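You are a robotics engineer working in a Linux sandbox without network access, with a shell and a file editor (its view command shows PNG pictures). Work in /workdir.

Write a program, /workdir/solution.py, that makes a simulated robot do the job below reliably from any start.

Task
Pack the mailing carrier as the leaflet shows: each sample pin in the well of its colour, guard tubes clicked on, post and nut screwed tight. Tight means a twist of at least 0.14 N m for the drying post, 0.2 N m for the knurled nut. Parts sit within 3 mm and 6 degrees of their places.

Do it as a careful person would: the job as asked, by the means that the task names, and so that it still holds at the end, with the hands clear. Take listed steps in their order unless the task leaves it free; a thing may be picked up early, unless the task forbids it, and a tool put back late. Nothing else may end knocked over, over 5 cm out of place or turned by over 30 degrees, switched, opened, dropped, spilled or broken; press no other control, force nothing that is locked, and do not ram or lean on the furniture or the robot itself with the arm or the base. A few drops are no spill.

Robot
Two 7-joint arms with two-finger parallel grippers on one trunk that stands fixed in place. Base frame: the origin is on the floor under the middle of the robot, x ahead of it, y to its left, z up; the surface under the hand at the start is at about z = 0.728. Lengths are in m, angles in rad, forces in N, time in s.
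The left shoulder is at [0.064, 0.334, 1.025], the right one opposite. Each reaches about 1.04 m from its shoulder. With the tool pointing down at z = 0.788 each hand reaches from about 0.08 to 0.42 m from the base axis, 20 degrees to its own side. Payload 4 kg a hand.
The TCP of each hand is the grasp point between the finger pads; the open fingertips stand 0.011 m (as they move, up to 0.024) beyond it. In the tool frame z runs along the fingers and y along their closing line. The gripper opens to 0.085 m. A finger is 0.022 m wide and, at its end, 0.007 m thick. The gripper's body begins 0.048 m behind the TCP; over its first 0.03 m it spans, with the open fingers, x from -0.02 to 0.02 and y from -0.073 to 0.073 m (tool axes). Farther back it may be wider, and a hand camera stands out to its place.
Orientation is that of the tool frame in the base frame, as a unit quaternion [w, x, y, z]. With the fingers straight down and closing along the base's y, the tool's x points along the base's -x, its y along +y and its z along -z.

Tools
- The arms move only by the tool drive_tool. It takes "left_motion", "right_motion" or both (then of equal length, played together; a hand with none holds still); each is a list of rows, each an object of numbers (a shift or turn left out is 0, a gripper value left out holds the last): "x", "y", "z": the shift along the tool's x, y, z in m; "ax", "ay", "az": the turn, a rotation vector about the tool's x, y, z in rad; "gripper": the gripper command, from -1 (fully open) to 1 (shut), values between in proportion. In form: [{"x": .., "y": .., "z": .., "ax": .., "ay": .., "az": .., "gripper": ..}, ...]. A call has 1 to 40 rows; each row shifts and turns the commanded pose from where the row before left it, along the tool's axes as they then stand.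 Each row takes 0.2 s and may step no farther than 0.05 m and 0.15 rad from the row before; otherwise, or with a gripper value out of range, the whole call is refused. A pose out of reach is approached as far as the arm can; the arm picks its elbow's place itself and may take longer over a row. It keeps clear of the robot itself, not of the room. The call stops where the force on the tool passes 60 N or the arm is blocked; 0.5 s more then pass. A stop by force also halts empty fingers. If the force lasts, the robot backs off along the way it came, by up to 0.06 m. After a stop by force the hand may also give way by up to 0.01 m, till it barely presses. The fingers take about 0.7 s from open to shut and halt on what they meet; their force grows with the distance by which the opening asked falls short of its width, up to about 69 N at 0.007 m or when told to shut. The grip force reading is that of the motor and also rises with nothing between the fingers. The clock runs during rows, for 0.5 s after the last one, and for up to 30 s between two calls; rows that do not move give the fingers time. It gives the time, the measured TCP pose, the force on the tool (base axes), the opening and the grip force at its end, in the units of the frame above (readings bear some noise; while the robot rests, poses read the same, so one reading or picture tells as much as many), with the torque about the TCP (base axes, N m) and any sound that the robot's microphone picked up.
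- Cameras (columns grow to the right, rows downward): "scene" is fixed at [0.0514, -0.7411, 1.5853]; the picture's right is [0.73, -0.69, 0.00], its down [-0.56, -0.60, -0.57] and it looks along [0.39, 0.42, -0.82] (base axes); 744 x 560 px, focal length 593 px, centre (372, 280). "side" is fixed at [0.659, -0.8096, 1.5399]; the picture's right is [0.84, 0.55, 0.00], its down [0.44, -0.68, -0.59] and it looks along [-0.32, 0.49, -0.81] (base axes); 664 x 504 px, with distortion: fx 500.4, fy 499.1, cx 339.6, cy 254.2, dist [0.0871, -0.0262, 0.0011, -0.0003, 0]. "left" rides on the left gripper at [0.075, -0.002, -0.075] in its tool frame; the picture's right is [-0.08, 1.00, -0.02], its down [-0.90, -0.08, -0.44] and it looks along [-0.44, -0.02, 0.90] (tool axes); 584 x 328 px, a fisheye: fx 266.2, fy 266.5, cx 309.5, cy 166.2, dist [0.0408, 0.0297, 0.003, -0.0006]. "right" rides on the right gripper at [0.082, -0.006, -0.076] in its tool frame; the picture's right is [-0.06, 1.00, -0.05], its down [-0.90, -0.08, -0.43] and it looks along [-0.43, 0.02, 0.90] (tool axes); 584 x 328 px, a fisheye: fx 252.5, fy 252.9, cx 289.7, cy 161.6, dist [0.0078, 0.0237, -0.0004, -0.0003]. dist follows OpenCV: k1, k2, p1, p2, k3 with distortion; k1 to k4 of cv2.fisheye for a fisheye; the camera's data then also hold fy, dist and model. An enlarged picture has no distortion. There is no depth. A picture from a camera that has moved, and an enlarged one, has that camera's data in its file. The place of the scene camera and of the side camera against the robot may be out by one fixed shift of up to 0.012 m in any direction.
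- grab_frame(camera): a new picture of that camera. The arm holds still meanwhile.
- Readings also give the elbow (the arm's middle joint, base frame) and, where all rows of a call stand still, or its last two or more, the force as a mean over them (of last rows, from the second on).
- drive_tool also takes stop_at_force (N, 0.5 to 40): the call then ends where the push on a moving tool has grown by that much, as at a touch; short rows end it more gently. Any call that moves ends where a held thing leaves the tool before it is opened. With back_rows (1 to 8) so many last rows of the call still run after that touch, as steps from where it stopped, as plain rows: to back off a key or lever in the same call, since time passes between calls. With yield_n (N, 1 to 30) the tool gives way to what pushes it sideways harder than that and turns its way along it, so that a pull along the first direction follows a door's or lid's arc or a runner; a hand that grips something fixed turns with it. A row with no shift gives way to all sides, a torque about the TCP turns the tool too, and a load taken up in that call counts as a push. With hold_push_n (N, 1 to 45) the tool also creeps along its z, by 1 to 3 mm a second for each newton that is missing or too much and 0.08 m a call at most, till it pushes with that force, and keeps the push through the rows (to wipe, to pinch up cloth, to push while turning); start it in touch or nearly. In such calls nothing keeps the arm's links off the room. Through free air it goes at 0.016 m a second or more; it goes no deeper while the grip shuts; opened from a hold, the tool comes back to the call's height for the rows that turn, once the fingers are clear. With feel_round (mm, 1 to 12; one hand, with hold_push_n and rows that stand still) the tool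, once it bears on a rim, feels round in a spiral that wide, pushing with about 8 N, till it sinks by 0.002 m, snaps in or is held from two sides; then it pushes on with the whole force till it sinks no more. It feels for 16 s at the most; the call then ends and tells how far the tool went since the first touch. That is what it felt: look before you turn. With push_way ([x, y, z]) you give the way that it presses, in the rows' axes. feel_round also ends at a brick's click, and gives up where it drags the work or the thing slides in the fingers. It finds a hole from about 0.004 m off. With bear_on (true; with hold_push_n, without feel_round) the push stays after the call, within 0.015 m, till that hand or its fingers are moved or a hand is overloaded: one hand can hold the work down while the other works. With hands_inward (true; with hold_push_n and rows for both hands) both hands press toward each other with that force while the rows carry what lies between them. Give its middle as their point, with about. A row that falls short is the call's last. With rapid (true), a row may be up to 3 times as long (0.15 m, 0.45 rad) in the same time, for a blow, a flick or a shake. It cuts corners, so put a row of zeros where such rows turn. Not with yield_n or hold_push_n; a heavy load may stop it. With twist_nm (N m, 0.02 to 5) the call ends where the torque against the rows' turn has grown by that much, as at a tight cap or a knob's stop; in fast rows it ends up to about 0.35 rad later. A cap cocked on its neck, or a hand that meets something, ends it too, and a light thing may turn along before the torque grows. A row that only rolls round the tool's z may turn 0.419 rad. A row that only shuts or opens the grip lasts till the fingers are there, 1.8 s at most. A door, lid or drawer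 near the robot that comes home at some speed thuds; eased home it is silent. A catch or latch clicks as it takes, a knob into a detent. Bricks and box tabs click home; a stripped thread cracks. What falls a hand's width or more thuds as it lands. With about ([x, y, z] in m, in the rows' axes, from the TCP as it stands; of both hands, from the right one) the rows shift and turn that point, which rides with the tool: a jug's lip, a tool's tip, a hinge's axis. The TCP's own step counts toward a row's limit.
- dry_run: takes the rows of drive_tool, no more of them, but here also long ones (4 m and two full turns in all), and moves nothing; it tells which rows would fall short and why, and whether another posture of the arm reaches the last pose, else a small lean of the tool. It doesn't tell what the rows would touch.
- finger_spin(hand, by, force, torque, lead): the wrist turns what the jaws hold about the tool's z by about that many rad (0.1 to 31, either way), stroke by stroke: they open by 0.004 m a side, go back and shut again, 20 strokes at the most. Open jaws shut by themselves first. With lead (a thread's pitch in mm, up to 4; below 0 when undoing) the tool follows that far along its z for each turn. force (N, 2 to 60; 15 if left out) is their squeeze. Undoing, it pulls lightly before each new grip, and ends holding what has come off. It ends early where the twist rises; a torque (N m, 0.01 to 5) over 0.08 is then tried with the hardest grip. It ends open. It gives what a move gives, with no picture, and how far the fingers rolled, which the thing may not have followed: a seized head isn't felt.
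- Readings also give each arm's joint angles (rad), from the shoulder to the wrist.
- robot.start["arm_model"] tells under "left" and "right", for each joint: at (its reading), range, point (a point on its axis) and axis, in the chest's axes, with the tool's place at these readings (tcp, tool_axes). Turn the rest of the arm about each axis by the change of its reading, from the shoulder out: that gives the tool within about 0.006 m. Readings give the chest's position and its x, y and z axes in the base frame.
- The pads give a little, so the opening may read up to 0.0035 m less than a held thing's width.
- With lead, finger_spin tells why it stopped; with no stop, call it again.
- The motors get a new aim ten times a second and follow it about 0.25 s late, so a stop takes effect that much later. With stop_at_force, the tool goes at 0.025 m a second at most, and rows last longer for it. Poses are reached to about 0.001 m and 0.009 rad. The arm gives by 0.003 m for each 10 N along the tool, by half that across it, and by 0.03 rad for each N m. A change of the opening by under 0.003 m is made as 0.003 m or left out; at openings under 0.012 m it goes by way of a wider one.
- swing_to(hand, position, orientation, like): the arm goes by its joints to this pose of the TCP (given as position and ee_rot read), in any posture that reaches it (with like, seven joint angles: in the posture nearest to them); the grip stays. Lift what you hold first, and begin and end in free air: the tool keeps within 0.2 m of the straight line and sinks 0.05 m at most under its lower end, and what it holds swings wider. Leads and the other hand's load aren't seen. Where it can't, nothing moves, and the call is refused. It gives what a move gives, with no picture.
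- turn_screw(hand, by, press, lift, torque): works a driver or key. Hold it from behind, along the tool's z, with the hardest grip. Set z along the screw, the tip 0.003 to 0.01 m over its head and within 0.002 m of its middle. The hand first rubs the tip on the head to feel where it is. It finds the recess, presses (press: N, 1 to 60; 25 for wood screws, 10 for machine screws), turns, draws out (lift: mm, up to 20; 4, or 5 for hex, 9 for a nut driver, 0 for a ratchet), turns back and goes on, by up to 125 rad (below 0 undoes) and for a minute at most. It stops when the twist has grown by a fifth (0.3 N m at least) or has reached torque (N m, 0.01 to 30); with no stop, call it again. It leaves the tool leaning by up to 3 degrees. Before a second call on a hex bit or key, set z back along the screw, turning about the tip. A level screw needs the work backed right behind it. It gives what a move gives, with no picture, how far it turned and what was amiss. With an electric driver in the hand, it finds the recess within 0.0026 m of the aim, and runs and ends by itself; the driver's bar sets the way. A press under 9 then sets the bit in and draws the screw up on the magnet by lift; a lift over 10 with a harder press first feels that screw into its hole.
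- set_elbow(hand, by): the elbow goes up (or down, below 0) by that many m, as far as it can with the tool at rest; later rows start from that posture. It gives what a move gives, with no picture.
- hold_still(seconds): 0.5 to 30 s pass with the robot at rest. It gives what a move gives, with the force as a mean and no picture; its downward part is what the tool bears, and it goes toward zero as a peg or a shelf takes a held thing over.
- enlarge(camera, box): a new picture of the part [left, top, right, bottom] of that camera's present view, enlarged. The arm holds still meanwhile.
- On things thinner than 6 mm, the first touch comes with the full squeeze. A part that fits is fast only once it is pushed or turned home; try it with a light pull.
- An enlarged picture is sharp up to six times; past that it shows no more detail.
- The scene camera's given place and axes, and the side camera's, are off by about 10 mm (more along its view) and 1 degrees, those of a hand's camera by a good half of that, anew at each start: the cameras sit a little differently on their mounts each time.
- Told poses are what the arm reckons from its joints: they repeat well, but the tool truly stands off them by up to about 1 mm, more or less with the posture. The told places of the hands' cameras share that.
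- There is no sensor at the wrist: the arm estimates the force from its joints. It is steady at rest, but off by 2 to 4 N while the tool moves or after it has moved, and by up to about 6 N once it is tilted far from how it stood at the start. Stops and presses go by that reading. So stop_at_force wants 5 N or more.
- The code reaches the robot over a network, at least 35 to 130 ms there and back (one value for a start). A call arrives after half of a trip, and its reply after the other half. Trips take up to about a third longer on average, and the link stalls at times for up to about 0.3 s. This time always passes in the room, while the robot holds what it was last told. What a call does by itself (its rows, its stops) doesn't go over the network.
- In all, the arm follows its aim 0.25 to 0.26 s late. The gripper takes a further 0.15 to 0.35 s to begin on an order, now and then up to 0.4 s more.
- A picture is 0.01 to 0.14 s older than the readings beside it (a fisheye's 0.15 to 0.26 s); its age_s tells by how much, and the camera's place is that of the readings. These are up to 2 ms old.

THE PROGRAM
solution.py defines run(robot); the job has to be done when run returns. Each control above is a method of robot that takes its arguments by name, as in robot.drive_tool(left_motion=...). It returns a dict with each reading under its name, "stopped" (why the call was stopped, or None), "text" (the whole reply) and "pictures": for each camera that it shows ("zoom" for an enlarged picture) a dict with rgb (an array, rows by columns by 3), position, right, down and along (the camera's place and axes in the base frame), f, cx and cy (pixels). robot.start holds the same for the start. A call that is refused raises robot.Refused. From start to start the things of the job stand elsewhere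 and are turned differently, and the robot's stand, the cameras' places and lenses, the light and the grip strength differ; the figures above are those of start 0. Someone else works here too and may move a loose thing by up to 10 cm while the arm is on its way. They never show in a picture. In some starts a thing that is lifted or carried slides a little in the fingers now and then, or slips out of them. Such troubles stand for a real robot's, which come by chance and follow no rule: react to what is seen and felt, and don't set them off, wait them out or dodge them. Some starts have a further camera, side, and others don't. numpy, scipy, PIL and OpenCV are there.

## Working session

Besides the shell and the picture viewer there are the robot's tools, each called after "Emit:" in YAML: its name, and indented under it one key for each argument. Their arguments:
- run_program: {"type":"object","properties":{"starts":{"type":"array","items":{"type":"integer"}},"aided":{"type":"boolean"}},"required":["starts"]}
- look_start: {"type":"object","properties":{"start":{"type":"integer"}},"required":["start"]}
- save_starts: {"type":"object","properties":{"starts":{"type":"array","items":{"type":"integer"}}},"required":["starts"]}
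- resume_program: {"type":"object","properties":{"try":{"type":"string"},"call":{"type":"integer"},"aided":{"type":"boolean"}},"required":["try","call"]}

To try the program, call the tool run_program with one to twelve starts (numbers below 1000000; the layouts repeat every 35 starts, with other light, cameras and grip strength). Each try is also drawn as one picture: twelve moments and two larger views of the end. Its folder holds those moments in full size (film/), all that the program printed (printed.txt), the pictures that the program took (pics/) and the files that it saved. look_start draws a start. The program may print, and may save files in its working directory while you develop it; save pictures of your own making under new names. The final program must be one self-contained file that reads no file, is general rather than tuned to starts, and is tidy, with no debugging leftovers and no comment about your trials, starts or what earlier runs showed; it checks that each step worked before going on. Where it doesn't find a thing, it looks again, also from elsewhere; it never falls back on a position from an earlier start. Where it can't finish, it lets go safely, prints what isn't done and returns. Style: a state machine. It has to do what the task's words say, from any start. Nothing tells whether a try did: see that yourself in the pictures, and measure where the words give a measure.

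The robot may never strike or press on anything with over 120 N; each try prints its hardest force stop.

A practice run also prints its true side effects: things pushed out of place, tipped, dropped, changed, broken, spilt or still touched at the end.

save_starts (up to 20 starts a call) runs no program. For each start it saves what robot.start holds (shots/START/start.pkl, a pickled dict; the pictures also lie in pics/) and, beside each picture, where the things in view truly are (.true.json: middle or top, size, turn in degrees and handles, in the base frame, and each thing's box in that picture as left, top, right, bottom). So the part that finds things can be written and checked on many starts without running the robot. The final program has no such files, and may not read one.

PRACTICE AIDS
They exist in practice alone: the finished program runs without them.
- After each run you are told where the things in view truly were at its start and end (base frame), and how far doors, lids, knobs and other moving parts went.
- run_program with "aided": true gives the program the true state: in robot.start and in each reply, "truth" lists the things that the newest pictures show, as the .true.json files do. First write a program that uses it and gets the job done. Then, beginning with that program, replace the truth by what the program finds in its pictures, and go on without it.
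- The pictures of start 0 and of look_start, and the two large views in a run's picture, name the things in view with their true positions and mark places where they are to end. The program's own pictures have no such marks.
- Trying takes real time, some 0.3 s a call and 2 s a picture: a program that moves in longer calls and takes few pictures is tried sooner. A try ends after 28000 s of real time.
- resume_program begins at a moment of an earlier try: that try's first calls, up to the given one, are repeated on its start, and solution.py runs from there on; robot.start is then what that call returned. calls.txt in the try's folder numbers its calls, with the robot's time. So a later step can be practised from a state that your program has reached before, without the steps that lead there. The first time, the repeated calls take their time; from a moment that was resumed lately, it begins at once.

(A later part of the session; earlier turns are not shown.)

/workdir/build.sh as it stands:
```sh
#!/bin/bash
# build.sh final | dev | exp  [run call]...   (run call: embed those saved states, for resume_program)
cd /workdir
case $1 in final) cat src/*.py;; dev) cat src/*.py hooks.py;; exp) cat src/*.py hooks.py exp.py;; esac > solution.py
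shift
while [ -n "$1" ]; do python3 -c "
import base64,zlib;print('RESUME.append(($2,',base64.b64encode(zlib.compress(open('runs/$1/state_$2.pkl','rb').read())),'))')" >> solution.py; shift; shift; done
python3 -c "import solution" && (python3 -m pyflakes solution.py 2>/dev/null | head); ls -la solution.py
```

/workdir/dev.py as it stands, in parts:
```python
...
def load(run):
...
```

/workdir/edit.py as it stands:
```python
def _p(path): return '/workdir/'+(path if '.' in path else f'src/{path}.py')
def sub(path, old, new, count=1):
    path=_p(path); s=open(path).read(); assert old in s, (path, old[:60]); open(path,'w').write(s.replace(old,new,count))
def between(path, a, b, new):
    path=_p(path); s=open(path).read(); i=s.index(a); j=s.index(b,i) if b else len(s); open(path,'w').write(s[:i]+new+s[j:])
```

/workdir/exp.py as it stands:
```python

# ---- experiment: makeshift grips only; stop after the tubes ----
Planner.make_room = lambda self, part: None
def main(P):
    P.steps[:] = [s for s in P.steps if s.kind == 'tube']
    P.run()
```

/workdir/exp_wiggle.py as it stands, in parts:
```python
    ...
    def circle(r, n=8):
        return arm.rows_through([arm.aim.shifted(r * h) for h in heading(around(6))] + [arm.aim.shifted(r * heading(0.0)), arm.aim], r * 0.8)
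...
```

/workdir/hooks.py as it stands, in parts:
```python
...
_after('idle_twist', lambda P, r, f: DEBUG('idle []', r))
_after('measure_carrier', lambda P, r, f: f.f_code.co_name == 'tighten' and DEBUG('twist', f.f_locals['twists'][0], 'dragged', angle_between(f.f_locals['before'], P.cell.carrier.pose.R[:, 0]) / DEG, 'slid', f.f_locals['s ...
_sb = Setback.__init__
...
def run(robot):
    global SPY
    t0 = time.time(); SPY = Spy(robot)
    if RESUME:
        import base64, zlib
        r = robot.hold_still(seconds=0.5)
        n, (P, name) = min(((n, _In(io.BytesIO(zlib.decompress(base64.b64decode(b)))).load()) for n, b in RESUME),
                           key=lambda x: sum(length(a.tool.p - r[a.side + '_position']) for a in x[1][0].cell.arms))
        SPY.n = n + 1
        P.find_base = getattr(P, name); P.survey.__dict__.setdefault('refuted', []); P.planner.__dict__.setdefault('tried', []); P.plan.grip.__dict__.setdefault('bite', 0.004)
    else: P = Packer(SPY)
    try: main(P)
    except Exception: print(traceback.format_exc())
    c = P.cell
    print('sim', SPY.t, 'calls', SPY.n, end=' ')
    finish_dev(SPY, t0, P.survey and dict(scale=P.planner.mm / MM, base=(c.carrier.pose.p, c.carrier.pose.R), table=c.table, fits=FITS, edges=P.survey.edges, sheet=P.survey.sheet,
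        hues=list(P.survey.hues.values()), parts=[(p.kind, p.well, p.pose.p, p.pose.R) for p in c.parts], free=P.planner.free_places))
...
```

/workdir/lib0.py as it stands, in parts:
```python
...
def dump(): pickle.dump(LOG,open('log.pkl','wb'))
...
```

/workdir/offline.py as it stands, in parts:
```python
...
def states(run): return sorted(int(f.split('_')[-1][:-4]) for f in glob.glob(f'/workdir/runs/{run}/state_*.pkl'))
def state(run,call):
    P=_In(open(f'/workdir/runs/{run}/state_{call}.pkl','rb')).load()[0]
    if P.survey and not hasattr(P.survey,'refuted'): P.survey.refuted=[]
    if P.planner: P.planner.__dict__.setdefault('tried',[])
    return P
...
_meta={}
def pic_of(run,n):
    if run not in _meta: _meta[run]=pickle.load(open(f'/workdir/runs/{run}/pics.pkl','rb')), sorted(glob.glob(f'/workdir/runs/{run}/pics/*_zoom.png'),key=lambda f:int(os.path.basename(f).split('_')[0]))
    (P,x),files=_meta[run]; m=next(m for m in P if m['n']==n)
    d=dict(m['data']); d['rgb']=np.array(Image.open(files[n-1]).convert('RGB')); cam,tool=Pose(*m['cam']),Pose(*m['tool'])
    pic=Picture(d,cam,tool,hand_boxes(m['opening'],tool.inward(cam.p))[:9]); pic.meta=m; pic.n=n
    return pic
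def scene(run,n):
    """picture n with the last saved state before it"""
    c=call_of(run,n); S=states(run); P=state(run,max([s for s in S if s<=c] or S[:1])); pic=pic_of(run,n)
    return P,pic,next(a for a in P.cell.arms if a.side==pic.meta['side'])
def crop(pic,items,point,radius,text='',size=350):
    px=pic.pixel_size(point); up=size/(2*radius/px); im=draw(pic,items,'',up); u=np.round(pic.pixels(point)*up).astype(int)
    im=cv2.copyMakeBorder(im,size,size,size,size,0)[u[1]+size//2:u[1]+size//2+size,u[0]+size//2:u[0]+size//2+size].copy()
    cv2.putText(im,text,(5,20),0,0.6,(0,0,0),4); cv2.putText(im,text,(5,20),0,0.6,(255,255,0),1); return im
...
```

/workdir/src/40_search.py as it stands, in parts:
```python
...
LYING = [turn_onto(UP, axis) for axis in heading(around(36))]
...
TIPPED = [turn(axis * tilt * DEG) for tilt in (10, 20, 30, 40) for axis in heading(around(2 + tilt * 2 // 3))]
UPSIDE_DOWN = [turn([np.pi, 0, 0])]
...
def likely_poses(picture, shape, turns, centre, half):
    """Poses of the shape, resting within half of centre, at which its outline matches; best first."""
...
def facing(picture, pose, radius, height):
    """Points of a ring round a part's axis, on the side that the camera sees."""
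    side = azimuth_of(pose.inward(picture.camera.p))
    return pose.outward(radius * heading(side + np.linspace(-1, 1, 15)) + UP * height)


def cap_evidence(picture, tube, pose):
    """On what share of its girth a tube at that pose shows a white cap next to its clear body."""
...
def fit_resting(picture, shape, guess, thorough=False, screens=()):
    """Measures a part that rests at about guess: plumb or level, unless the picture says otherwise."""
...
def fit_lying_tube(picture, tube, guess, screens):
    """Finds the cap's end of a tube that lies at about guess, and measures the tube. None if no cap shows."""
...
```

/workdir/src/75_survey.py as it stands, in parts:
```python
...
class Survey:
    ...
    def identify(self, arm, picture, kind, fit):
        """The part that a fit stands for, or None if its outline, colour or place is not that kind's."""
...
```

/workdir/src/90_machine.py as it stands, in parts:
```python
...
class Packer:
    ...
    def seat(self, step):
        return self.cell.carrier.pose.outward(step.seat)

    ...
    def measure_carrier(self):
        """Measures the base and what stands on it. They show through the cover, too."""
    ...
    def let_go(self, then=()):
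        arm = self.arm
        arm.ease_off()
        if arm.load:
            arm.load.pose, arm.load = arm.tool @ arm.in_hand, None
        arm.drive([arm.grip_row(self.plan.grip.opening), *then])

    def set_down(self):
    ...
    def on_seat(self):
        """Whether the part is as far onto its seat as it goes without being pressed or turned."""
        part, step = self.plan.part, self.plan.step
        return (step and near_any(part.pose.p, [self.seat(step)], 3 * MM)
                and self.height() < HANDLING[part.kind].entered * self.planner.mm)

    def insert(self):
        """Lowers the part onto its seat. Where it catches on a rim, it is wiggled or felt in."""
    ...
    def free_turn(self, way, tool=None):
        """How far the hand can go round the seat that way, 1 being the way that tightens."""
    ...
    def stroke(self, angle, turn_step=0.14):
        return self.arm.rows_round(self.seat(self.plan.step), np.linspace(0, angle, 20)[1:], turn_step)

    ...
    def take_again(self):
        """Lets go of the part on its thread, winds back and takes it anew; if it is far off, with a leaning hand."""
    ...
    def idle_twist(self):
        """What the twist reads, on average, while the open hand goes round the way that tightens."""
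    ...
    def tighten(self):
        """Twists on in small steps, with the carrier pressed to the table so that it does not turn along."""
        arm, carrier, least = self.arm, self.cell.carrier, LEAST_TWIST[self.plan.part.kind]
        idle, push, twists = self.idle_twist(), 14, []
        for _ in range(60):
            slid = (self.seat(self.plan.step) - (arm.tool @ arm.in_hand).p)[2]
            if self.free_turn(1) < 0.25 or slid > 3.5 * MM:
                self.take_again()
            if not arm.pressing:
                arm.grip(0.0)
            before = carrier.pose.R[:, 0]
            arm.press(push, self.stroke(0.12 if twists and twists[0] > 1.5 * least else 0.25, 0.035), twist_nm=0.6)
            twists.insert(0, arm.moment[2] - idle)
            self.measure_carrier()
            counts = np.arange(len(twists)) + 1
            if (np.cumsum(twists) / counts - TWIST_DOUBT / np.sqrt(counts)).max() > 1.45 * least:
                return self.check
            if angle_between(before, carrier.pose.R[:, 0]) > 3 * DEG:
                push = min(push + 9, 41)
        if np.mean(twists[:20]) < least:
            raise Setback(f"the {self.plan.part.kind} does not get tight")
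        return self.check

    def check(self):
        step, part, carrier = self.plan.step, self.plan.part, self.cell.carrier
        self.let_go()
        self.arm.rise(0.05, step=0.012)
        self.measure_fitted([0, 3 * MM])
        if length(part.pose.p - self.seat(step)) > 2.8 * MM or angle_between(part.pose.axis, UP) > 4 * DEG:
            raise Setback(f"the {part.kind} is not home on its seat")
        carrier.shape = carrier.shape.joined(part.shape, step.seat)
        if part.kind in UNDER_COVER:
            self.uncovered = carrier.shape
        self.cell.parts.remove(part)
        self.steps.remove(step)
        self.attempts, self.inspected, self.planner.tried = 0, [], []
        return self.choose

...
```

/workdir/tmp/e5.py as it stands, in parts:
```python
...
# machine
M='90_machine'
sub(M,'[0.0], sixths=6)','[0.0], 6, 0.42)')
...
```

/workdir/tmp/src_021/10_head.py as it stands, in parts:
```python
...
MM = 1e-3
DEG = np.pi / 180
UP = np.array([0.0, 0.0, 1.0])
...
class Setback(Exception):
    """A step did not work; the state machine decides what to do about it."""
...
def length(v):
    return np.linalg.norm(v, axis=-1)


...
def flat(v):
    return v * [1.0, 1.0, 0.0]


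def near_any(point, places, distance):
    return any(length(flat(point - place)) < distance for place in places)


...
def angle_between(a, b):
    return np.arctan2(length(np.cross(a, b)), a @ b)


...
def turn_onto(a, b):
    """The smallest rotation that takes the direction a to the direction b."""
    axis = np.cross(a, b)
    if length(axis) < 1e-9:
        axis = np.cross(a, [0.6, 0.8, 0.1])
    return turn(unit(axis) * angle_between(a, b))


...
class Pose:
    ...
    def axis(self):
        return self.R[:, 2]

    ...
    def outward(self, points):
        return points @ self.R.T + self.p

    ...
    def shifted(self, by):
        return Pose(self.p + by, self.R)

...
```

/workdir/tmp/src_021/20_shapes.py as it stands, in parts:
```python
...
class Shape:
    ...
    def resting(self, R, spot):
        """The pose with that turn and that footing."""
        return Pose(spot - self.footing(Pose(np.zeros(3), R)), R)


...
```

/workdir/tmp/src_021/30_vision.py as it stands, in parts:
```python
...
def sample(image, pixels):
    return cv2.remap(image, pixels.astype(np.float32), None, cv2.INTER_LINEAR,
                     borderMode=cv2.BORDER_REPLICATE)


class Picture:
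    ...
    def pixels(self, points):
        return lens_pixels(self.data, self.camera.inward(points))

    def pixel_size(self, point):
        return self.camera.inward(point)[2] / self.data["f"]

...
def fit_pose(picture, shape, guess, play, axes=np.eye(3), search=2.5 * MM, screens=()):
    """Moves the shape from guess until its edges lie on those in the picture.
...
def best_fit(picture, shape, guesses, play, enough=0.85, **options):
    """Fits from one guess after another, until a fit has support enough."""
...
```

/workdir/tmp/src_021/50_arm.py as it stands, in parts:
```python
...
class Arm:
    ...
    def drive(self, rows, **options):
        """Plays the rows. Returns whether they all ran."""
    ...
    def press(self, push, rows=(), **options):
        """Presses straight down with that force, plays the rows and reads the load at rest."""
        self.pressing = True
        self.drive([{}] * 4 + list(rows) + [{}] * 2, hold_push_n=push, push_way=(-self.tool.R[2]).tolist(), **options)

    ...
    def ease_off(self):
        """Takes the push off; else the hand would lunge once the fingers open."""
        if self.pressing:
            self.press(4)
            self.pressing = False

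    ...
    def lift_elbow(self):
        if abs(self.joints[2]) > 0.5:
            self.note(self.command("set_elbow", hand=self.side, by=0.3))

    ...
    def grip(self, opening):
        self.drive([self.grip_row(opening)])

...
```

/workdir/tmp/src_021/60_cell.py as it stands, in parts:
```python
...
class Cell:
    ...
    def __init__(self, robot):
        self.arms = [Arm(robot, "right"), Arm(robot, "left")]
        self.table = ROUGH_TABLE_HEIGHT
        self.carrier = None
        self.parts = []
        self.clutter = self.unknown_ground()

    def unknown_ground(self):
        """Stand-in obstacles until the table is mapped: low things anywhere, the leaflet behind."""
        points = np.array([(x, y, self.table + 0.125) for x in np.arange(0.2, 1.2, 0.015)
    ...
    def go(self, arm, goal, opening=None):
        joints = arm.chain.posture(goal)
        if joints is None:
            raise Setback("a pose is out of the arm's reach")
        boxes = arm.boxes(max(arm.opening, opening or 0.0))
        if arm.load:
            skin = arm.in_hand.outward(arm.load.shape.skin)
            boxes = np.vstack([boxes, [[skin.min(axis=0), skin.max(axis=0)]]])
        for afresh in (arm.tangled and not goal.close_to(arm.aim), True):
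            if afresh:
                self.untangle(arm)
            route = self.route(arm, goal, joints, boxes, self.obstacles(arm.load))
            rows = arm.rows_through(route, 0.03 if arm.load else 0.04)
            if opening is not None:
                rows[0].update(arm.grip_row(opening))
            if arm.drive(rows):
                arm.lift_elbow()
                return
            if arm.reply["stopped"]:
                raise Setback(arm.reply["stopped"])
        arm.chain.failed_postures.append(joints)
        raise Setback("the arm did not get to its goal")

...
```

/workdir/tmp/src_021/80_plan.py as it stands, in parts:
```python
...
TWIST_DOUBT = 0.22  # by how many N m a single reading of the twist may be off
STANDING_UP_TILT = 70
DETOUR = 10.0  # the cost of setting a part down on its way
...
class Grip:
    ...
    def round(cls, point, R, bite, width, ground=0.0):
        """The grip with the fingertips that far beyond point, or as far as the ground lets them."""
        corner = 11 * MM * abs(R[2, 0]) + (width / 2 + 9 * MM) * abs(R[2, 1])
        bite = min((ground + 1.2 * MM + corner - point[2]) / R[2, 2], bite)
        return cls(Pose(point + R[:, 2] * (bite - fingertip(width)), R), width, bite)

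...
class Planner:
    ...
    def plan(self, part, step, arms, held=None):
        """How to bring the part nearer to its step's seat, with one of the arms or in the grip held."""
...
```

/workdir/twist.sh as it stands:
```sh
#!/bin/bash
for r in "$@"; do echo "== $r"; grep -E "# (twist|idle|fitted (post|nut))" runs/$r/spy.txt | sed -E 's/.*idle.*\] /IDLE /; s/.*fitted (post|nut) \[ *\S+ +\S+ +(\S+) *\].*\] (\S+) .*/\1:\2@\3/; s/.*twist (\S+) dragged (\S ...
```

View /workdir/tmp/fits.png

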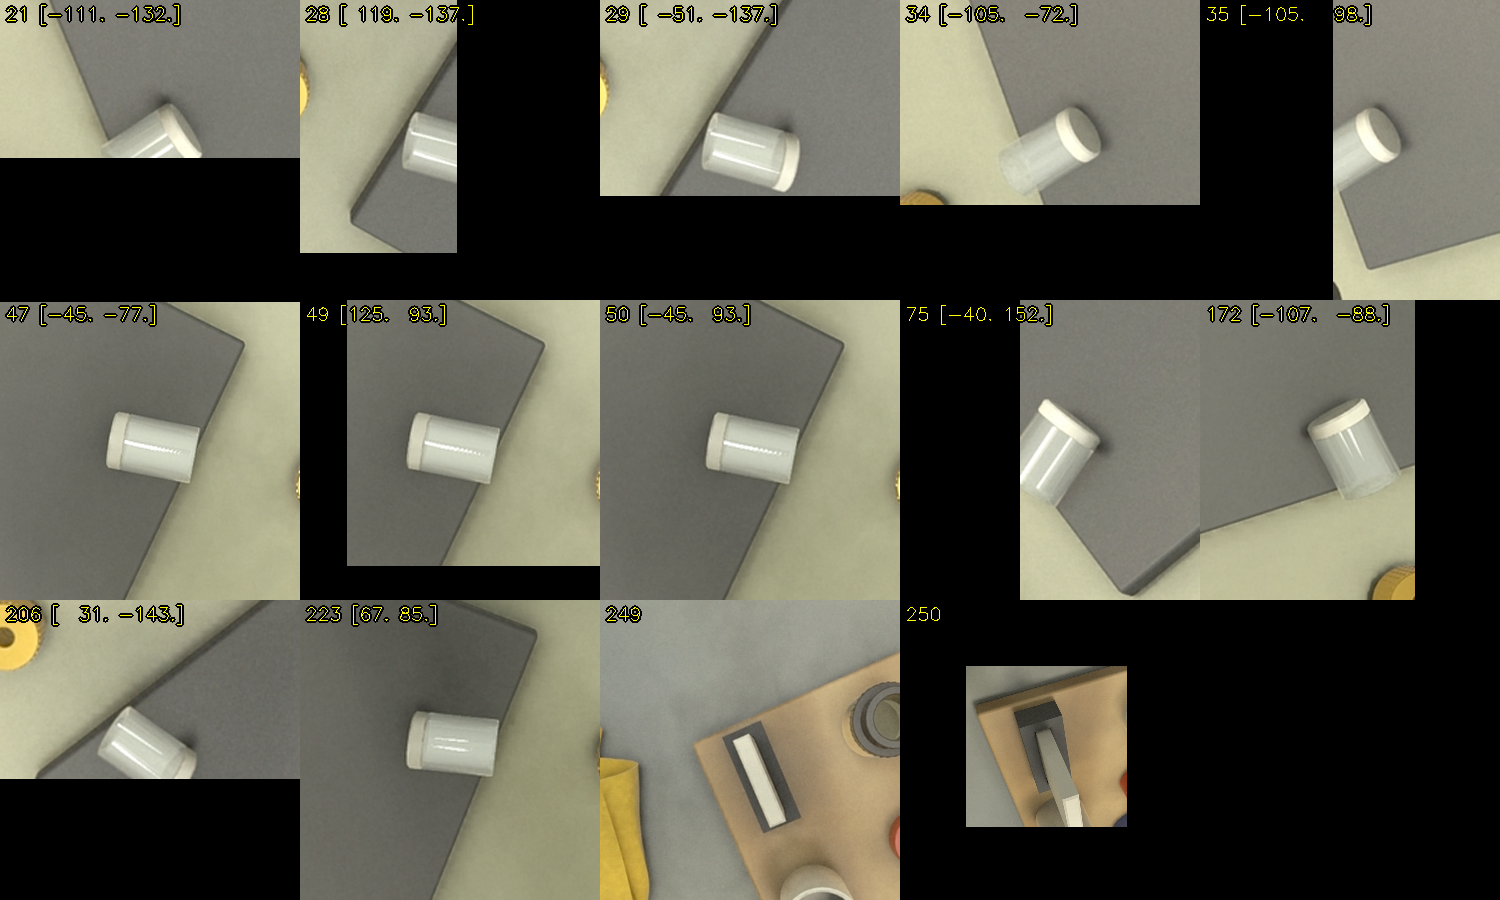

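```bash
cd /workdir && cat > tmp/t22.py <<'EOF'
exec(open('/workdir/offline.py').read())
run='021_start80'; T=np.array([.296,-.246,.751]); ims=[]
for n in (47,50,223):
    P,pic,arm=scene(run,n); S=P.survey; shape=S.shapes['tube']
    g=flat(pic.meta['point'])+UP*(P.cell.table+.004)
    L=likely_poses(pic,shape,LYING,g,0.095); print(n,len(L),P.cell.table,pic.camera.p)
    for i,(sc,guess) in enumerate(L):
        m=guess.outward(shape.middle)
        if length(flat(m-T))<0.03:
            f=fit_lying_tube(pic,shape,guess,[]); f0=fit_resting(pic,shape,guess,True)
            print('  ',i,round(sc,2),np.round((m-T)*1e3),guess.axis,'plain',round(f0.support,2),f and (round(f.support,2),f.shown,np.round((f.pose.outward(shape.middle)-T)*1e3),S.identify(arm,pic,'tube',f) is not None))
            if sc>0.5:
              for pose in (f0.pose,f0.pose@Pose(UP*shape.height,UPSIDE_DOWN[0])):
                rings = np.array([facing(pic, pose, shape.radius, share * shape.height) for share in (0.94, 0.88, 0.79, 0.68)])
                print(cap_evidence(pic,shape,pose), np.round(np.median(sample(pic.smooth, pic.pixels(rings)),axis=1)).tolist())
EOF
python tmp/t22.py
```

```text
47 8 0.7291193201867803 [ 0.268 -0.265  1.158]
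   1 0.67 [-0. -0. -7.] [ 0.94  -0.342  0.   ] plain 0.86 None
0.5333333333333333 [[191.0, 190.0, 160.0], [193.0, 190.0, 161.0], [176.0, 180.0, 158.0], [180.0, 184.0, 162.0]]
0.0 [[180.0, 185.0, 163.0], [181.0, 186.0, 162.0], [180.0, 185.0, 162.0], [179.0, 184.0, 162.0]]
   3 0.54 [-6.  2. -7.] [-0.94   0.342 -0.   ] plain 0.76 None
0.0 [[111.0, 110.0, 80.0], [90.0, 88.0, 65.0], [180.0, 185.0, 162.0], [179.0, 185.0, 162.0]]
0.0 [[179.0, 184.0, 160.0], [179.0, 183.0, 161.0], [178.0, 183.0, 161.0], [179.0, 184.0, 162.0]]
   5 0.41 [-15. -14.  -7.] [-0.766  0.643  0.   ] plain 0.35 (0.29, 1.0, array([-20., -12.,  -6.]), False)
50 8 0.7291193201867803 [ 0.268 -0.265  1.158]
   0 0.61 [-2. -1. -7.] [ 0.94  -0.342  0.   ] plain 0.86 None
0.4666666666666667 [[178.0, 176.0, 149.0], [180.0, 178.0, 149.0], [166.0, 170.0, 147.0], [168.0, 173.0, 151.0]]
0.0 [[170.0, 175.0, 153.0], [170.0, 174.0, 152.0], [169.0, 174.0, 153.0], [169.0, 174.0, 152.0]]
   1 0.51 [-8.  2. -7.] [-0.94   0.342 -0.   ] plain 0.75 None
0.0 [[102.0, 101.0, 74.0], [83.0, 82.0, 59.0], [171.0, 175.0, 153.0], [170.0, 175.0, 153.0]]
0.0 [[169.0, 172.0, 151.0], [169.0, 173.0, 151.0], [169.0, 174.0, 152.0], [169.0, 174.0, 152.0]]
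   6 0.34 [-15. -18.  -7.] [-0.866  0.5    0.   ] plain 0.4 (0.38, 1.0, array([-18., -16.,  -9.]), False)
223 33 0.7291193201867803 [ 0.237 -0.339  1.03 ]
   1 0.62 [ 1. -1. -7.] [ 0.94  -0.342  0.   ] plain 0.85 None
0.2 [[157.0, 155.0, 129.0], [155.0, 153.0, 126.0], [148.0, 150.0, 129.0], [153.0, 157.0, 138.0]]
0.0 [[153.0, 157.0, 138.0], [151.0, 156.0, 137.0], [152.0, 156.0, 138.0], [152.0, 157.0, 137.0]]
   2 0.58 [-5.  1. -7.] [-0.866  0.5    0.   ] plain 0.75 None
0.0 [[91.0, 90.0, 62.0], [78.0, 77.0, 54.0], [153.0, 157.0, 138.0], [152.0, 156.0, 138.0]]
0.0 [[150.0, 153.0, 133.0], [153.0, 156.0, 137.0], [153.0, 157.0, 138.0], [153.0, 157.0, 138.0]]
   21 0.35 [-17. -20.  -7.] [-0.94   0.342 -0.   ] plain 0.43 (0.41, 1.0, array([-23., -17.,  -7.]), False)
```

```bash
cd /workdir && ls runs/021_start80 | grep -v state_; ls shots; ls runs | tr '\n' ' '; ls shots/0 shots/0/pics; python - <<'EOF'
import json,glob
f=sorted(glob.glob('/workdir/shots/0/pics/*.true.json'))[0]; d=json.load(open(f)); print(str(d)[:700])
EOF
```

```text
calls.txt
film
film.png
pics
pics.pkl
printed.txt
solution.py
spy.txt
0
1
10
11
2
3
4
5
6
7
8
9
002_start0 003_start0 004_start0 005_start4 006_start1 007_start0 007_start10 007_start11 007_start2 007_start3 007_start4 007_start5 007_start6 007_start7 007_start8 007_start9 008_start10 008_start11 009_start10 009_start11 009_start4 010_start10 011_start0 011_start1 011_start10 011_start11 011_start2 011_start5 012_start5 013_start5 014_start3 014_start4 014_start6 014_start7 014_start8 014_start9 015_start35 015_start36 015_start37 015_start38 015_start39 015_start40 015_start41 015_start42 015_start43 015_start44 015_start45 015_start46 016_start39 017_start12 017_start13 017_start14 017_start15 017_start16 017_start17 017_start18 017_start19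 017_start20 017_start21 017_start22 017_start23 018_start20 019_start20 020_start13 021_start70 021_start71 021_start72 021_start73 021_start74 021_start75 021_start76 021_start77 021_start78 021_start79 021_start80 021_start81 shots/0:
pics
start.pkl

shots/0/pics:
000_left.json
000_left.png
000_left.true.json
000_right.json
000_right.png
000_right.true.json
000_scene.json
000_scene.png
000_scene.true.json
000_side.json
000_side.png
000_side.true.json
{'time_s': 0.0, 'things': [{'name': 'carrier base', 'centre': [0.508, -0.238, 0.744], 'size': [0.142, 0.142, 0.033], 'yaw': 107.0, 'tilt': 0, 'foot_top_z': [0.728, 0.761], 'box': [178, 91, 260, 174]}, {'name': 'red sample pin', 'centre': [0.277, -0.045, 0.75], 'size': [0.023, 0.023, 0.045], 'yaw': -95.0, 'tilt': 0, 'foot_top_z': [0.728, 0.773], 'box': [315, -35, 331, -18]}, {'name': 'yellow sample pin', 'centre': [0.29, -0.21, 0.75], 'size': [0.023, 0.023, 0.045], 'yaw': 69.0, 'tilt': 0, 'foot_top_z': [0.728, 0.773], 'box': [202, -12, 221, 6]}, {'name': 'green sample pin', 'centre': [0.35, -0.288, 0.75], 'size': [0.023, 0.023, 0.045], 'yaw': 89.0, 'tilt': 0, 'foot_top_z': [0.728, 0.773], 'bo
```

```bash
cd /workdir && cat > tubedata.py <<'EOF'
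exec(open('/workdir/offline.py').read())
import sys
cv2.setNumThreads(1)
runs=sorted(os.path.basename(r) for p in ('015','017','021') for r in glob.glob(f'/workdir/runs/{p}_*'))[int(sys.argv[1])::2]
for run in runs:
    try: P=state(run,states(run)[0])
    except Exception as e: print(run,e); continue
    pic_of(run,1); metas,x=_meta[run][0]; shape=P.survey.shapes['tube']; out=[]
    taken=[(f['n'],Pose(*f['pose'])) for f in x['fits'] if f['by']=='take' and f['support']>0.6 and abs(f['lathes'][0][0][-1,1]-shape.height)<1e-6 and Pose(*f['pose']).lying]
    if run=='021_start80': taken=[t for t in taken if t[1].p[1]>-0.5]+[(999,shape.resting(turn_onto(UP,np.array([.92,-.39,0])),np.array([.296,-.246,.74])))]
    for m in metas:
        if 'scan' not in m['by']: continue
        pic=pic_of(run,m['n']); g=flat(m['point'])+UP*(P.cell.table+.004)
        for sc,guess in likely_poses(pic,shape,LYING,g,0.095)[:25]:
            f=fit_pose(pic,shape,guess,[6*MM,6*MM,8*MM,1e-4,1e-4,.2],search=1.5*MM)
            if f.support<0.40 or f.shown<0.6: continue
            for end in (f.pose,f.pose@Pose(UP*shape.height,UPSIDE_DOWN[0])):
                e=best_fit(pic,shape,[end.shifted(end.axis*s*MM) for s in (0,-4,4)],[6*MM,6*MM,8*MM,1e-4,1e-4,.2],search=1.5*MM)
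                mid=e.pose.outward(shape.middle)
                d=[(length(flat(mid-t.outward(shape.middle))),t.axis@e.pose.axis) for n,t in taken if n>m['n']]
                out.append(dict(run=run,n=m['n'],score=sc,support=e.support,shown=e.shown,pose=(e.pose.p,e.pose.R),guess=(guess.p,guess.R),near=min(d,default=(1,0)),scale=shape.height,table=P.cell.table,carrier=P.cell.carrier.pose.p,
                    rings=sample(pic.smooth,pic.pixels(np.array([facing(pic,e.pose,shape.radius,s*shape.height) for s in (.94,.88,.79,.68,.57,.46,.35,.24,.13)])))))
    pickle.dump(out,open(f'/workdir/tmp/tubes_{run}.pkl','wb')); print(run,len(out),flush=True)
EOF
export OMP_NUM_THREADS=1 OPENBLAS_NUM_THREADS=1; (python tubedata.py 0 > tmp/td0.txt 2>&1 &); (python tubedata.py 1 > tmp/td1.txt 2>&1 &); sleep 120; cat tmp/td0.txt tmp/td1.txt
```

```text
(no output)
```

```bash
cd /workdir && python - <<'EOF'
from edit import *
f='90_machine'
between(f,'''        idle, push, twists = self.idle_twist(), 14, []''','''    def check(self):''','''        idle, push, twists, slips = self.idle_twist(), 14, [], 0
        while len(twists) < 45 and slips < 4:
            slid = (self.seat(self.plan.step) - (arm.tool @ arm.in_hand).p)[2] > 3.5 * MM
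            if slid:
                slips, push = slips + 1, max(push - 5, 8)
            if slid or self.free_turn(1) < 0.25:
                self.take_again()
            if not arm.pressing:
                arm.grip(0.0)
            before, angle = carrier.pose.R[:, 0], 0.12 if twists and twists[0] > 1.5 * least else 0.25
            turned = arm.press(push, self.stroke(angle, 0.035), twist_nm=STALL_TWIST)
            twists.insert(0, arm.moment[2] - idle if turned else 0.7 * STALL_TWIST)
            self.measure_carrier()
            counts = np.arange(len(twists)) + 1
            if (np.cumsum(twists) / counts - TWIST_DOUBT / np.sqrt(counts)).max() > 1.2 * least:
                return self.check
            if angle_between(before, carrier.pose.R[:, 0]) > 3 * DEG:
                push = min(push + 9, 41)
        if np.convolve(twists, [1 / 3] * 3).max() < least:
            raise Setback(f"the {self.plan.part.kind} does not get tight")
        return self.check

''')
sub(f,'''            turned = arm.press(push, self.stroke(angle, 0.035), twist_nm=STALL_TWIST)
            twists.insert(0, arm.moment[2] - idle if turned else 0.7 * STALL_TWIST)
''','''            arm.press(push, self.stroke(angle, 0.035), twist_nm=STALL_TWIST)
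            twists.insert(0, 0.7 * STALL_TWIST if "torque grew" in arm.reply["text"] else arm.moment[2] - idle)
''')
sub('80_plan','''STANDING_UP_TILT =''','''STALL_TWIST = 0.6  # the twist at which a stroke is cut short, to spare the thread
STANDING_UP_TILT =''')
sub(f,'''near_any(part.pose.p, [self.seat(step)], 3 * MM)''','''near_any(part.pose.p, [self.seat(step)], 8 * MM) and part.pose.upright''')
sub(f,'''        arm.ease_off()
        if arm.load and self.on_seat():
''','''        arm.ease_off()
        if arm.load:
            part.pose = arm.tool @ arm.in_hand
        if arm.load and self.on_seat():
''')
sub(f,'''        self.attempts, self.inspected, self.planner.tried = 0, [], []''','''        self.attempts, self.inspected, self.planner.tried, self.cell.caution = 0, [], [], {}''')
sub('60_cell','''        self.clutter = self.unknown_ground()

''','''        self.clutter = self.unknown_ground()
        self.caution = {}

''')
sub('60_cell','''            if arm.drive(rows):
                arm.lift_elbow()
                return
            if arm.reply["stopped"]:
''','''            if arm.drive(rows, **self.caution):
                arm.lift_elbow()
                return
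            if arm.reply["stopped"]:
                if "force" in arm.reply["stopped"]:
                    self.caution = {"stop_at_force": 15}
''')
EOF
sed -i "s#f.f_locals\['slid'\] / MM#f.f_locals['slips']#" hooks.py; sleep 240; cat tmp/td0.txt tmp/td1.txt
```

```text
015_start35 772
015_start37 848
015_start39 304
015_start36 1488
```

```bash
cd /workdir && sed -i "s/P.find_base = getattr(P, name); /P.find_base = getattr(P, name); P.cell.__dict__.setdefault('caution', {}); /" hooks.py && for s in 71 73 75 79; do echo $s $(ls runs/021_start$s | grep state_ | sed 's/state_//;s/.pkl//' | sort -n | tail -32 | tr '\n' ' '); done; grep -n -B1 "STATE align" runs/021_start71/spy.txt | tail -8 | cut -c1-100; grep -m1 -n "inserted post" runs/021_start71/spy.txt
```

```text
71 415 428 453 473 487 515 535 548 588 608 622 655 674 694 707 732 745 1021 1027 1030 1173 1190 1206 1222 1238 1254 1270 1286 1302 1319 1335 1339
73 268 304 318 341 360 373 398 417 430 457 481 494 520 543 562 575 603 628 648 661 687 709 728 741 766 779 907 916 960 973 979 998
75 711 714 740 759 772 797 810 977 984 1028 1041 1061 1074 1094 1107 1304 1308 1311 1314 1317 1320 1323 1326 1329 1332 1335 1338 1341 1344 1346 1347 1348
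79 365 385 399 427 446 459 486 505 518 551 570 584 611 630 653 667 710 732 752 766 790 803 965 978 998 1011 1031 1044 1515 1521 1946 1952
1003-707 967.2 carry/travel drive_tool l {'left_motion': 6} p [0.5566, -0.0975, 0.8661] F [-1.1, -1.
1004:   # STATE align
--
1060-745 1013.1 carry/travel drive_tool r {'right_motion': 9} p [0.6045, -0.1006, 0.9087] F [0.0, 1.
1061:   # STATE align
--
1505-1027 1443.1 carry/travel drive_tool r {'right_motion': 5} p [0.6273, -0.0811, 0.9102] F [1.0, 0
1506:   # STATE align
1080:   # inserted post [ 0.   -0.25  5.52]
```

```bash
cd /workdir && ./build.sh dev 021_start73 979 021_start71 745 021_start75 1107 021_start79 1044 && ls -la solution.py
```

```text
-rw-r--r-- 1 agent agent 6751959 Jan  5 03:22 solution.py
-rw-r--r-- 1 agent agent 6751959 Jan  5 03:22 solution.py
```

Emit:
resume_program:
  try: "021_start73"
  call: 979

```text
start 73: the program ran to its end; ended at 2175 s after 282 calls; force stops 0; side effects: none; picture: runs/022_start73/film.png
truly, at the start (base frame, m): carrier base middle [0.595, 0.075, 0.74], turned -52.0 degrees; red sample pin middle [0.608, 0.242, 0.746], turned -144.0 degrees; yellow sample pin middle [0.393, 0.247, 0.746], turned -71.0 degrees; green sample pin middle [0.313, 0.078, 0.746], turned 130.0 degrees; blue sample pin middle [0.413, -0.013, 0.746], turned 123.0 degrees; orange sample pin middle [0.483, -0.096, 0.746], turned 54.0 degrees; purple sample pin middle [0.634, 0.187, 0.746], turned -37.0 degrees; carrier cover middle [0.765, -0.039, 0.772], turned -60.0 degrees; sealing washer middle [0.508, -0.056, 0.727], turned 143.0 degrees; guard tube middle [0.859, -0.109, 0.734], turned 87.0 degrees; guard tube middle [0.504, -0.02, 0.734], turned -82.0 degrees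; guard tube middle [0.701, -0.173, 0.739], turned 32.0 degrees; guard tube middle [0.748, 0.071, 0.734], turned 1.0 degrees; guard tube middle [0.468, 0.034, 0.734], turned -26.0 degrees; guard tube middle [0.564, -0.111, 0.744], turned -174.0 degrees; drying post middle [0.519, 0.218, 0.796], turned 0.0 degrees
truly, at the end (base frame, m): carrier base middle [0.601, 0.073, 0.74], turned -85.0 degrees; red sample pin middle [0.558, 0.093, 0.768], turned 83.0 degrees; yellow sample pin middle [0.562, 0.046, 0.768], turned -107.0 degrees; green sample pin middle [0.605, 0.025, 0.768], turned 117.0 degrees; blue sample pin middle [0.645, 0.053, 0.768], turned 152.0 degrees; orange sample pin middle [0.64, 0.1, 0.768], turned -47.0 degrees; purple sample pin middle [0.597, 0.121, 0.768], turned -30.0 degrees; carrier cover middle [0.601, 0.073, 0.788], turned -23.0 degrees; sealing washer middle [0.602, 0.072, 0.842], turned -122.0 degrees; guard tube middle [0.558, 0.093, 0.783], turned -31.0 degrees; guard tube middle [0.645, 0.053, 0.783], turned -153.0 degrees; guard tube middle [0.562, 0.046, 0.783], turned -79.0 degrees; guard tube middle [0.597, 0.121, 0.783], turned -132.0 degrees; guard tube middle [0.605, 0.025, 0.783], turned 80.0 degrees; guard tube middle [0.64, 0.1, 0.783], turned 49.0 degrees; drying post middle [0.601, 0.073, 0.801], turned 143.0 degrees
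the carrier is packed
sim 2174.6 calls 1261 real 1047 {'drive_tool': 745, 'hold_still': 111, 'enlarge': 92} cpu 101
```

Emit:
resume_program:
  try: "021_start71"
  call: 745

```text
start 71: the program ran to its end; ended at 1797 s after 450 calls; force stops 0; side effects: none; picture: runs/023_start71/film.png
truly, at the start (base frame, m): carrier base middle [0.604, -0.101, 0.756], turned -65.0 degrees; red sample pin middle [0.338, -0.096, 0.762], turned -59.0 degrees; yellow sample pin middle [0.67, 0.009, 0.762], turned -48.0 degrees; green sample pin middle [0.325, 0.021, 0.762], turned -89.0 degrees; blue sample pin middle [0.464, -0.158, 0.762], turned -134.0 degrees; orange sample pin middle [0.433, -0.195, 0.762], turned -78.0 degrees; purple sample pin middle [0.586, 0.176, 0.762], turned 83.0 degrees; carrier cover middle [0.847, -0.259, 0.788], turned 47.0 degrees; sealing washer middle [0.713, -0.036, 0.743], turned -152.0 degrees; guard tube middle [0.493, -0.287, 0.751], turned 72.0 degrees; guard tube middle [0.565, -0.22, 0.751], turned 4.0 degrees; guard tube middle [0.766, -0.17, 0.751], turned 25.0 degrees; guard tube middle [0.756, -0.36, 0.76], turned -116.0 degrees; guard tube middle [0.602, -0.301, 0.76], turned 116.0 degrees; guard tube middle [0.615, -0.405, 0.751], turned 110.0 degrees; drying post middle [0.506, 0.079, 0.812], turned 92.0 degrees
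truly, at the end (base frame, m): carrier base middle [0.609, -0.095, 0.756], turned -80.0 degrees; red sample pin middle [0.564, -0.08, 0.784], turned -174.0 degrees; yellow sample pin middle [0.573, -0.126, 0.784], turned -63.0 degrees; green sample pin middle [0.617, -0.142, 0.784], turned 157.0 degrees; blue sample pin middle [0.653, -0.111, 0.784], turned -149.0 degrees; orange sample pin middle [0.645, -0.065, 0.784], turned -153.0 degrees; purple sample pin middle [0.6, -0.049, 0.784], turned 68.0 degrees; carrier cover middle [0.61, -0.096, 0.803], turned 53.0 degrees; sealing washer middle [0.609, -0.096, 0.857], turned 175.0 degrees; guard tube middle [0.6, -0.049, 0.799], turned 96.0 degrees; guard tube middle [0.653, -0.111, 0.799], turned 149.0 degrees; guard tube middle [0.645, -0.065, 0.799], turned -69.0 degrees; guard tube middle [0.564, -0.08, 0.799], turned 69.0 degrees; guard tube middle [0.617, -0.142, 0.799], turned 22.0 degrees; guard tube middle [0.573, -0.126, 0.799], turned 115.0 degrees; drying post middle [0.609, -0.095, 0.817], turned -155.0 degrees
the carrier is packed
sim 1797.2 calls 1195 real 1445 {'hold_still': 148, 'enlarge': 129, 'drive_tool': 1081} cpu 90
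```

Emit:
resume_program:
  try: "021_start79"
  call: 1044

```text
start 79: the program ran to its end; ended at 2075 s after 247 calls; force stops 0; side effects: none; picture: runs/024_start79/film.png
truly, at the start (base frame, m): carrier base middle [0.634, 0.207, 0.742], turned 58.0 degrees; red sample pin middle [0.38, 0.098, 0.749], turned -19.0 degrees; yellow sample pin middle [0.751, 0.15, 0.749], turned 114.0 degrees; green sample pin middle [0.315, 0.16, 0.749], turned 90.0 degrees; blue sample pin middle [0.346, 0.318, 0.749], turned 60.0 degrees; orange sample pin middle [0.57, 0.398, 0.749], turned 140.0 degrees; purple sample pin middle [0.535, 0.137, 0.749], turned 154.0 degrees; carrier cover middle [0.804, 0.017, 0.775], turned 39.0 degrees; sealing washer middle [0.422, 0.065, 0.729], turned 67.0 degrees; guard tube middle [0.52, 0.037, 0.737], turned 61.0 degrees; guard tube middle [0.506, 0.186, 0.737], turned -89.0 degrees; guard tube middle [0.593, -0.013, 0.746], turned 0.0 degrees; guard tube middle [0.691, 0.109, 0.737], turned 85.0 degrees; guard tube middle [0.758, -0.261, 0.737], turned -38.0 degrees; guard tube middle [0.616, -0.201, 0.737], turned 12.0 degrees; drying post middle [0.492, 0.313, 0.799], turned 80.0 degrees
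truly, at the end (base frame, m): carrier base middle [0.635, 0.206, 0.742], turned 57.0 degrees; red sample pin middle [0.657, 0.164, 0.771], turned 77.0 degrees; yellow sample pin middle [0.682, 0.204, 0.771], turned 133.0 degrees; green sample pin middle [0.661, 0.247, 0.771], turned 29.0 degrees; blue sample pin middle [0.613, 0.249, 0.771], turned -160.0 degrees; orange sample pin middle [0.588, 0.209, 0.771], turned 99.0 degrees; purple sample pin middle [0.609, 0.166, 0.771], turned 173.0 degrees; carrier cover middle [0.635, 0.207, 0.79], turned 58.0 degrees; sealing washer middle [0.635, 0.206, 0.844], turned 107.0 degrees; guard tube middle [0.682, 0.204, 0.786], turned -60.0 degrees; guard tube middle [0.609, 0.166, 0.786], turned -66.0 degrees; guard tube middle [0.661, 0.247, 0.786], turned 141.0 degrees; guard tube middle [0.613, 0.249, 0.786], turned -116.0 degrees; guard tube middle [0.588, 0.209, 0.786], turned -157.0 degrees; guard tube middle [0.657, 0.164, 0.786], turned -150.0 degrees; drying post middle [0.635, 0.206, 0.804], turned -66.0 degrees
the carrier is packed
sim 2074.6 calls 1291 real 1101 {'hold_still': 114, 'enlarge': 103, 'drive_tool': 813} cpu 73
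```

```bash
cd /workdir; ./twist.sh 022_start73 023_start71 024_start79 | cut -c1-1500; cat tmp/td0.txt tmp/td1.txt | wc -l
```

```text
== 022_start73
n7.13@-20 n6.98@-20 n5.82@-20 n5.8@-21 n4.55@-21 n3.97@-20 n3.84@-20 n2.69@-21 n2.49@-21 n1.54@-21 n0.87@-21 n0.75@-21 IDLE 0.07 T-0.02 T0.08 T0.13 T0.14 T0.04 T0.04 T0.04 T0.13 T-0.03 T0.08 T0.11 T0.04 T0.22 T0.14 T0.19 n0.16@-21 T0.23(d1.11,p14) T0.39(d1.88,p14) T0.24 T0.48 n0.07@-25 
== 023_start71
5.09@55 4.63@55 3.87@55 3.28@55 2.72@55 1.93@55 1.44@55 0.92@55 0.79@55 IDLE 0.02 T0.11 T0.08 T0.08 T-0.03 T0.01 T0.02 T-0.05 T-0.0 T0.03 T-0.05 T0.01 T0.01 T0.01 T-0.06 T0.12 0.22@55 T-0.04 T0.01 T-0.02 T0.06 T0.42(d1.85,p14) 0.25@53 n8.78@53 n8.22@53 n7.35@53 n6.65@53 n6.22@53 n5.36@53 n4.85@53 n4.18@53 n3.64@53 n3.01@53 n2.53@53 n1.8@53 n1.17@53 n0.63@53 n0.65@53 IDLE 0.0 T0.04 T0.14 T0.12 T-0.07 T-0.08 T0.04 T-0.03 T0.02 T0.15 T0.13 T0.21 T0.17(d0.93,p14) T0.42 T0.32 T0.16(d0.84,p14) T0.42 T0.19(d2.29,p14) T0.4(d4.56,p14) n0.64@44 T0.2(d0.96,p23) T0.69(d2.5,p23) n0.4@40 
== 024_start79
n7.84@-2 n7.15@-2 n7.33@-2 n6.32@-2 n5.34@-2 n5.31@-2 n4.18@-2 n3.58@-2 n3.39@-2 n2.34@-2 n1.64@-2 n1.44@-2 n0.47@-2 n0.45@-2 IDLE 0.15 T-0.05 T-0.01 T-0.1 T-0.09 T-0.02 T0.09 T0.09 T0.06 T0.09 T0.21 T0.2 T0.24 T0.32 T0.22 T0.13 n-0.05@-2 T0.17(d0.09,p9) T0.24(d0.0,p9) T0.41(d0.1,p9) T0.2(d0.03,p9) n0.5@-2 T0.24(d0.0,p8) T0.18(d0.11,p8) T0.21(d0.08,p8) T0.12(d0.05,p8) n0.35@-2 T0.15(d0.0,p8) T0.13(d0.03,p8) T0.19(d0.14,p8) T-0.01(d0.01,p8) n0.13@-2 T0.13(d0.02,p8) n0.18@-2 
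36
```

```bash
cd /workdir
cat > tmp/t23.py <<'EOF'
import pickle,glob,numpy as np
np.set_printoptions(precision=2,suppress=True,linewidth=200)
D=[d for f in sorted(glob.glob('/workdir/tmp/tubes_*.pkl')) for d in pickle.load(open(f,'rb'))]
near=np.array([d['near'] for d in D]); sup=np.array([d['support'] for d in D]); R=np.array([d['rings'] for d in D]).astype(float); sc=np.array([d['score'] for d in D])
mid=np.array([d['pose'][0]+d['pose'][1][:,2]*d['scale']/2 for d in D]); h=(mid[:,2]-[d['table'] for d in D])*1e3
dist=np.linalg.norm((mid-[d['carrier'] for d in D])[:,:2],axis=1)
# best entry per (run, pic, true tube)
best={}; wrong={}
for i,d in enumerate(D):
    if near[i,0]<0.008 and abs(near[i,1])>0.95:
        k=(d['run'],d['n'],tuple(np.round(mid[i,:2]/0.03))); B=best if near[i,1]>0 else wrong
        if k not in B or sup[i]>sup[B[k]]: B[k]=i
T=np.array([i for i in best.values() if near[i,0]<0.004]); W=np.array(list(wrong.values())); F=np.nonzero((near[:,0]>0.03)&(sup>0.5))[0]
red=R[...,0]; cap=(red[:,:2].min(1)>1.04*red[:,2:4].max(1)+2).mean(1)
Q=[0,1,3,10,50,90,97,99,100]
def show(name,v):
    print(f'{name:8s} T',np.percentile(v[T],Q),'\n         W',np.percentile(v[W],Q),'\n         F',np.percentile(v[F],Q))
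if __name__=='__main__':
    print(len(D),len(T),len(W),len(F))
    show('support',sup); show('score',sc); show('cap',cap); show('h',h); show('dist',dist)
    print('pass now: T',((cap[T]>.55)&(sup[T]>.5)).mean(),'W',((cap[W]>.55)&(sup[W]>.5)).sum(),'F',(cap[F]>.55).sum())
EOF
python tmp/t23.py
```

```text
17584 890 961 3296
support  T [0.41 0.47 0.52 0.58 0.71 0.81 0.86 0.89 0.93] 
         W [0.37 0.4  0.44 0.49 0.62 0.72 0.75 0.78 0.87] 
         F [0.5  0.5  0.5  0.51 0.54 0.7  0.76 0.82 0.93]
score    T [0.34 0.37 0.4  0.45 0.56 0.67 0.71 0.75 0.78] 
         W [0.33 0.36 0.39 0.45 0.56 0.67 0.71 0.75 0.78] 
         F [0.33 0.33 0.34 0.37 0.49 0.62 0.67 0.71 0.79]
cap      T [0.   0.   0.53 0.8  1.   1.   1.   1.   1.  ] 
         W [0.   0.   0.   0.   0.   0.2  0.48 0.8  1.  ] 
         F [0. 0. 0. 0. 0. 1. 1. 1. 1.]
h        T [-4.96  1.06  4.06  6.4  10.83 20.33 22.13 24.29 33.1 ] 
         W [-3.46  0.19  2.42  5.61 11.55 20.99 22.97 25.84 32.96] 
         F [-15.98  -9.54  -2.51   1.17  12.97  26.86  34.    37.5   45.96]
dist     T [0.1  0.11 0.11 0.13 0.21 0.34 0.38 0.41 0.48] 
         W [0.1  0.11 0.11 0.13 0.21 0.34 0.39 0.41 0.49] 
         F [0.01 0.11 0.11 0.15 0.34 0.56 0.63 0.65 0.75]
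pass now: T 0.950561797752809 W 22 F 585
```

```bash
cd /workdir && ./build.sh dev >/dev/null && cat > tmp/t24.py <<'EOF'
exec(open('/workdir/offline.py').read())
exec(open('/workdir/tmp/t23.py').read().split("if __name__")[0])
def clusters(I):
    C=[]
    for i in sorted(I,key=lambda i:-sup[i]):
        for c in C:
            if D[c[0]]['run']==D[i]['run'] and length(flat(mid[c[0]]-mid[i]))<0.03: c.append(i); break
        else: C.append([i])
    return C
def sheet(I,texts,cols=12,size=125):
    ims=[]
    for i,t in zip(I,texts):
        pic=pic_of(D[i]['run'],D[i]['n']); im=crop(pic,[],mid[i],0.032,'',size)
        u=(pic.pixels(mid[i]+D[i]['pose'][1][:,2]*0.021)-pic.pixels(mid[i]))*size/(0.064/pic.pixel_size(mid[i]))+size/2
        cv2.circle(im,tuple(u.astype(int).tolist()),3,(255,0,0),-1); cv2.putText(im,t,(2,12),0,0.42,(0,0,0),3); cv2.putText(im,t,(2,12),0,0.42,(255,255,0),1); ims.append(im)
    while len(ims)%cols: ims.append(ims[0]*0)
    Image.fromarray(np.vstack([np.hstack(ims[i:i+cols]) for i in range(0,len(ims),cols)])).save('/workdir/tmp/fits.png')
EOF
cat > tmp/t25.py <<'EOF'
exec(open('/workdir/tmp/t24.py').read())
C=clusters(F[cap[F]>.55]); print(len(C)); pickle.dump(C,open('tmp/clusters.pkl','wb'))
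sheet([c[0] for c in C],[f'{k} {sup[c[0]]:.2f} x{len(c)}' for k,c in enumerate(C)])
EOF
python tmp/t25.py
```

```text
78
```

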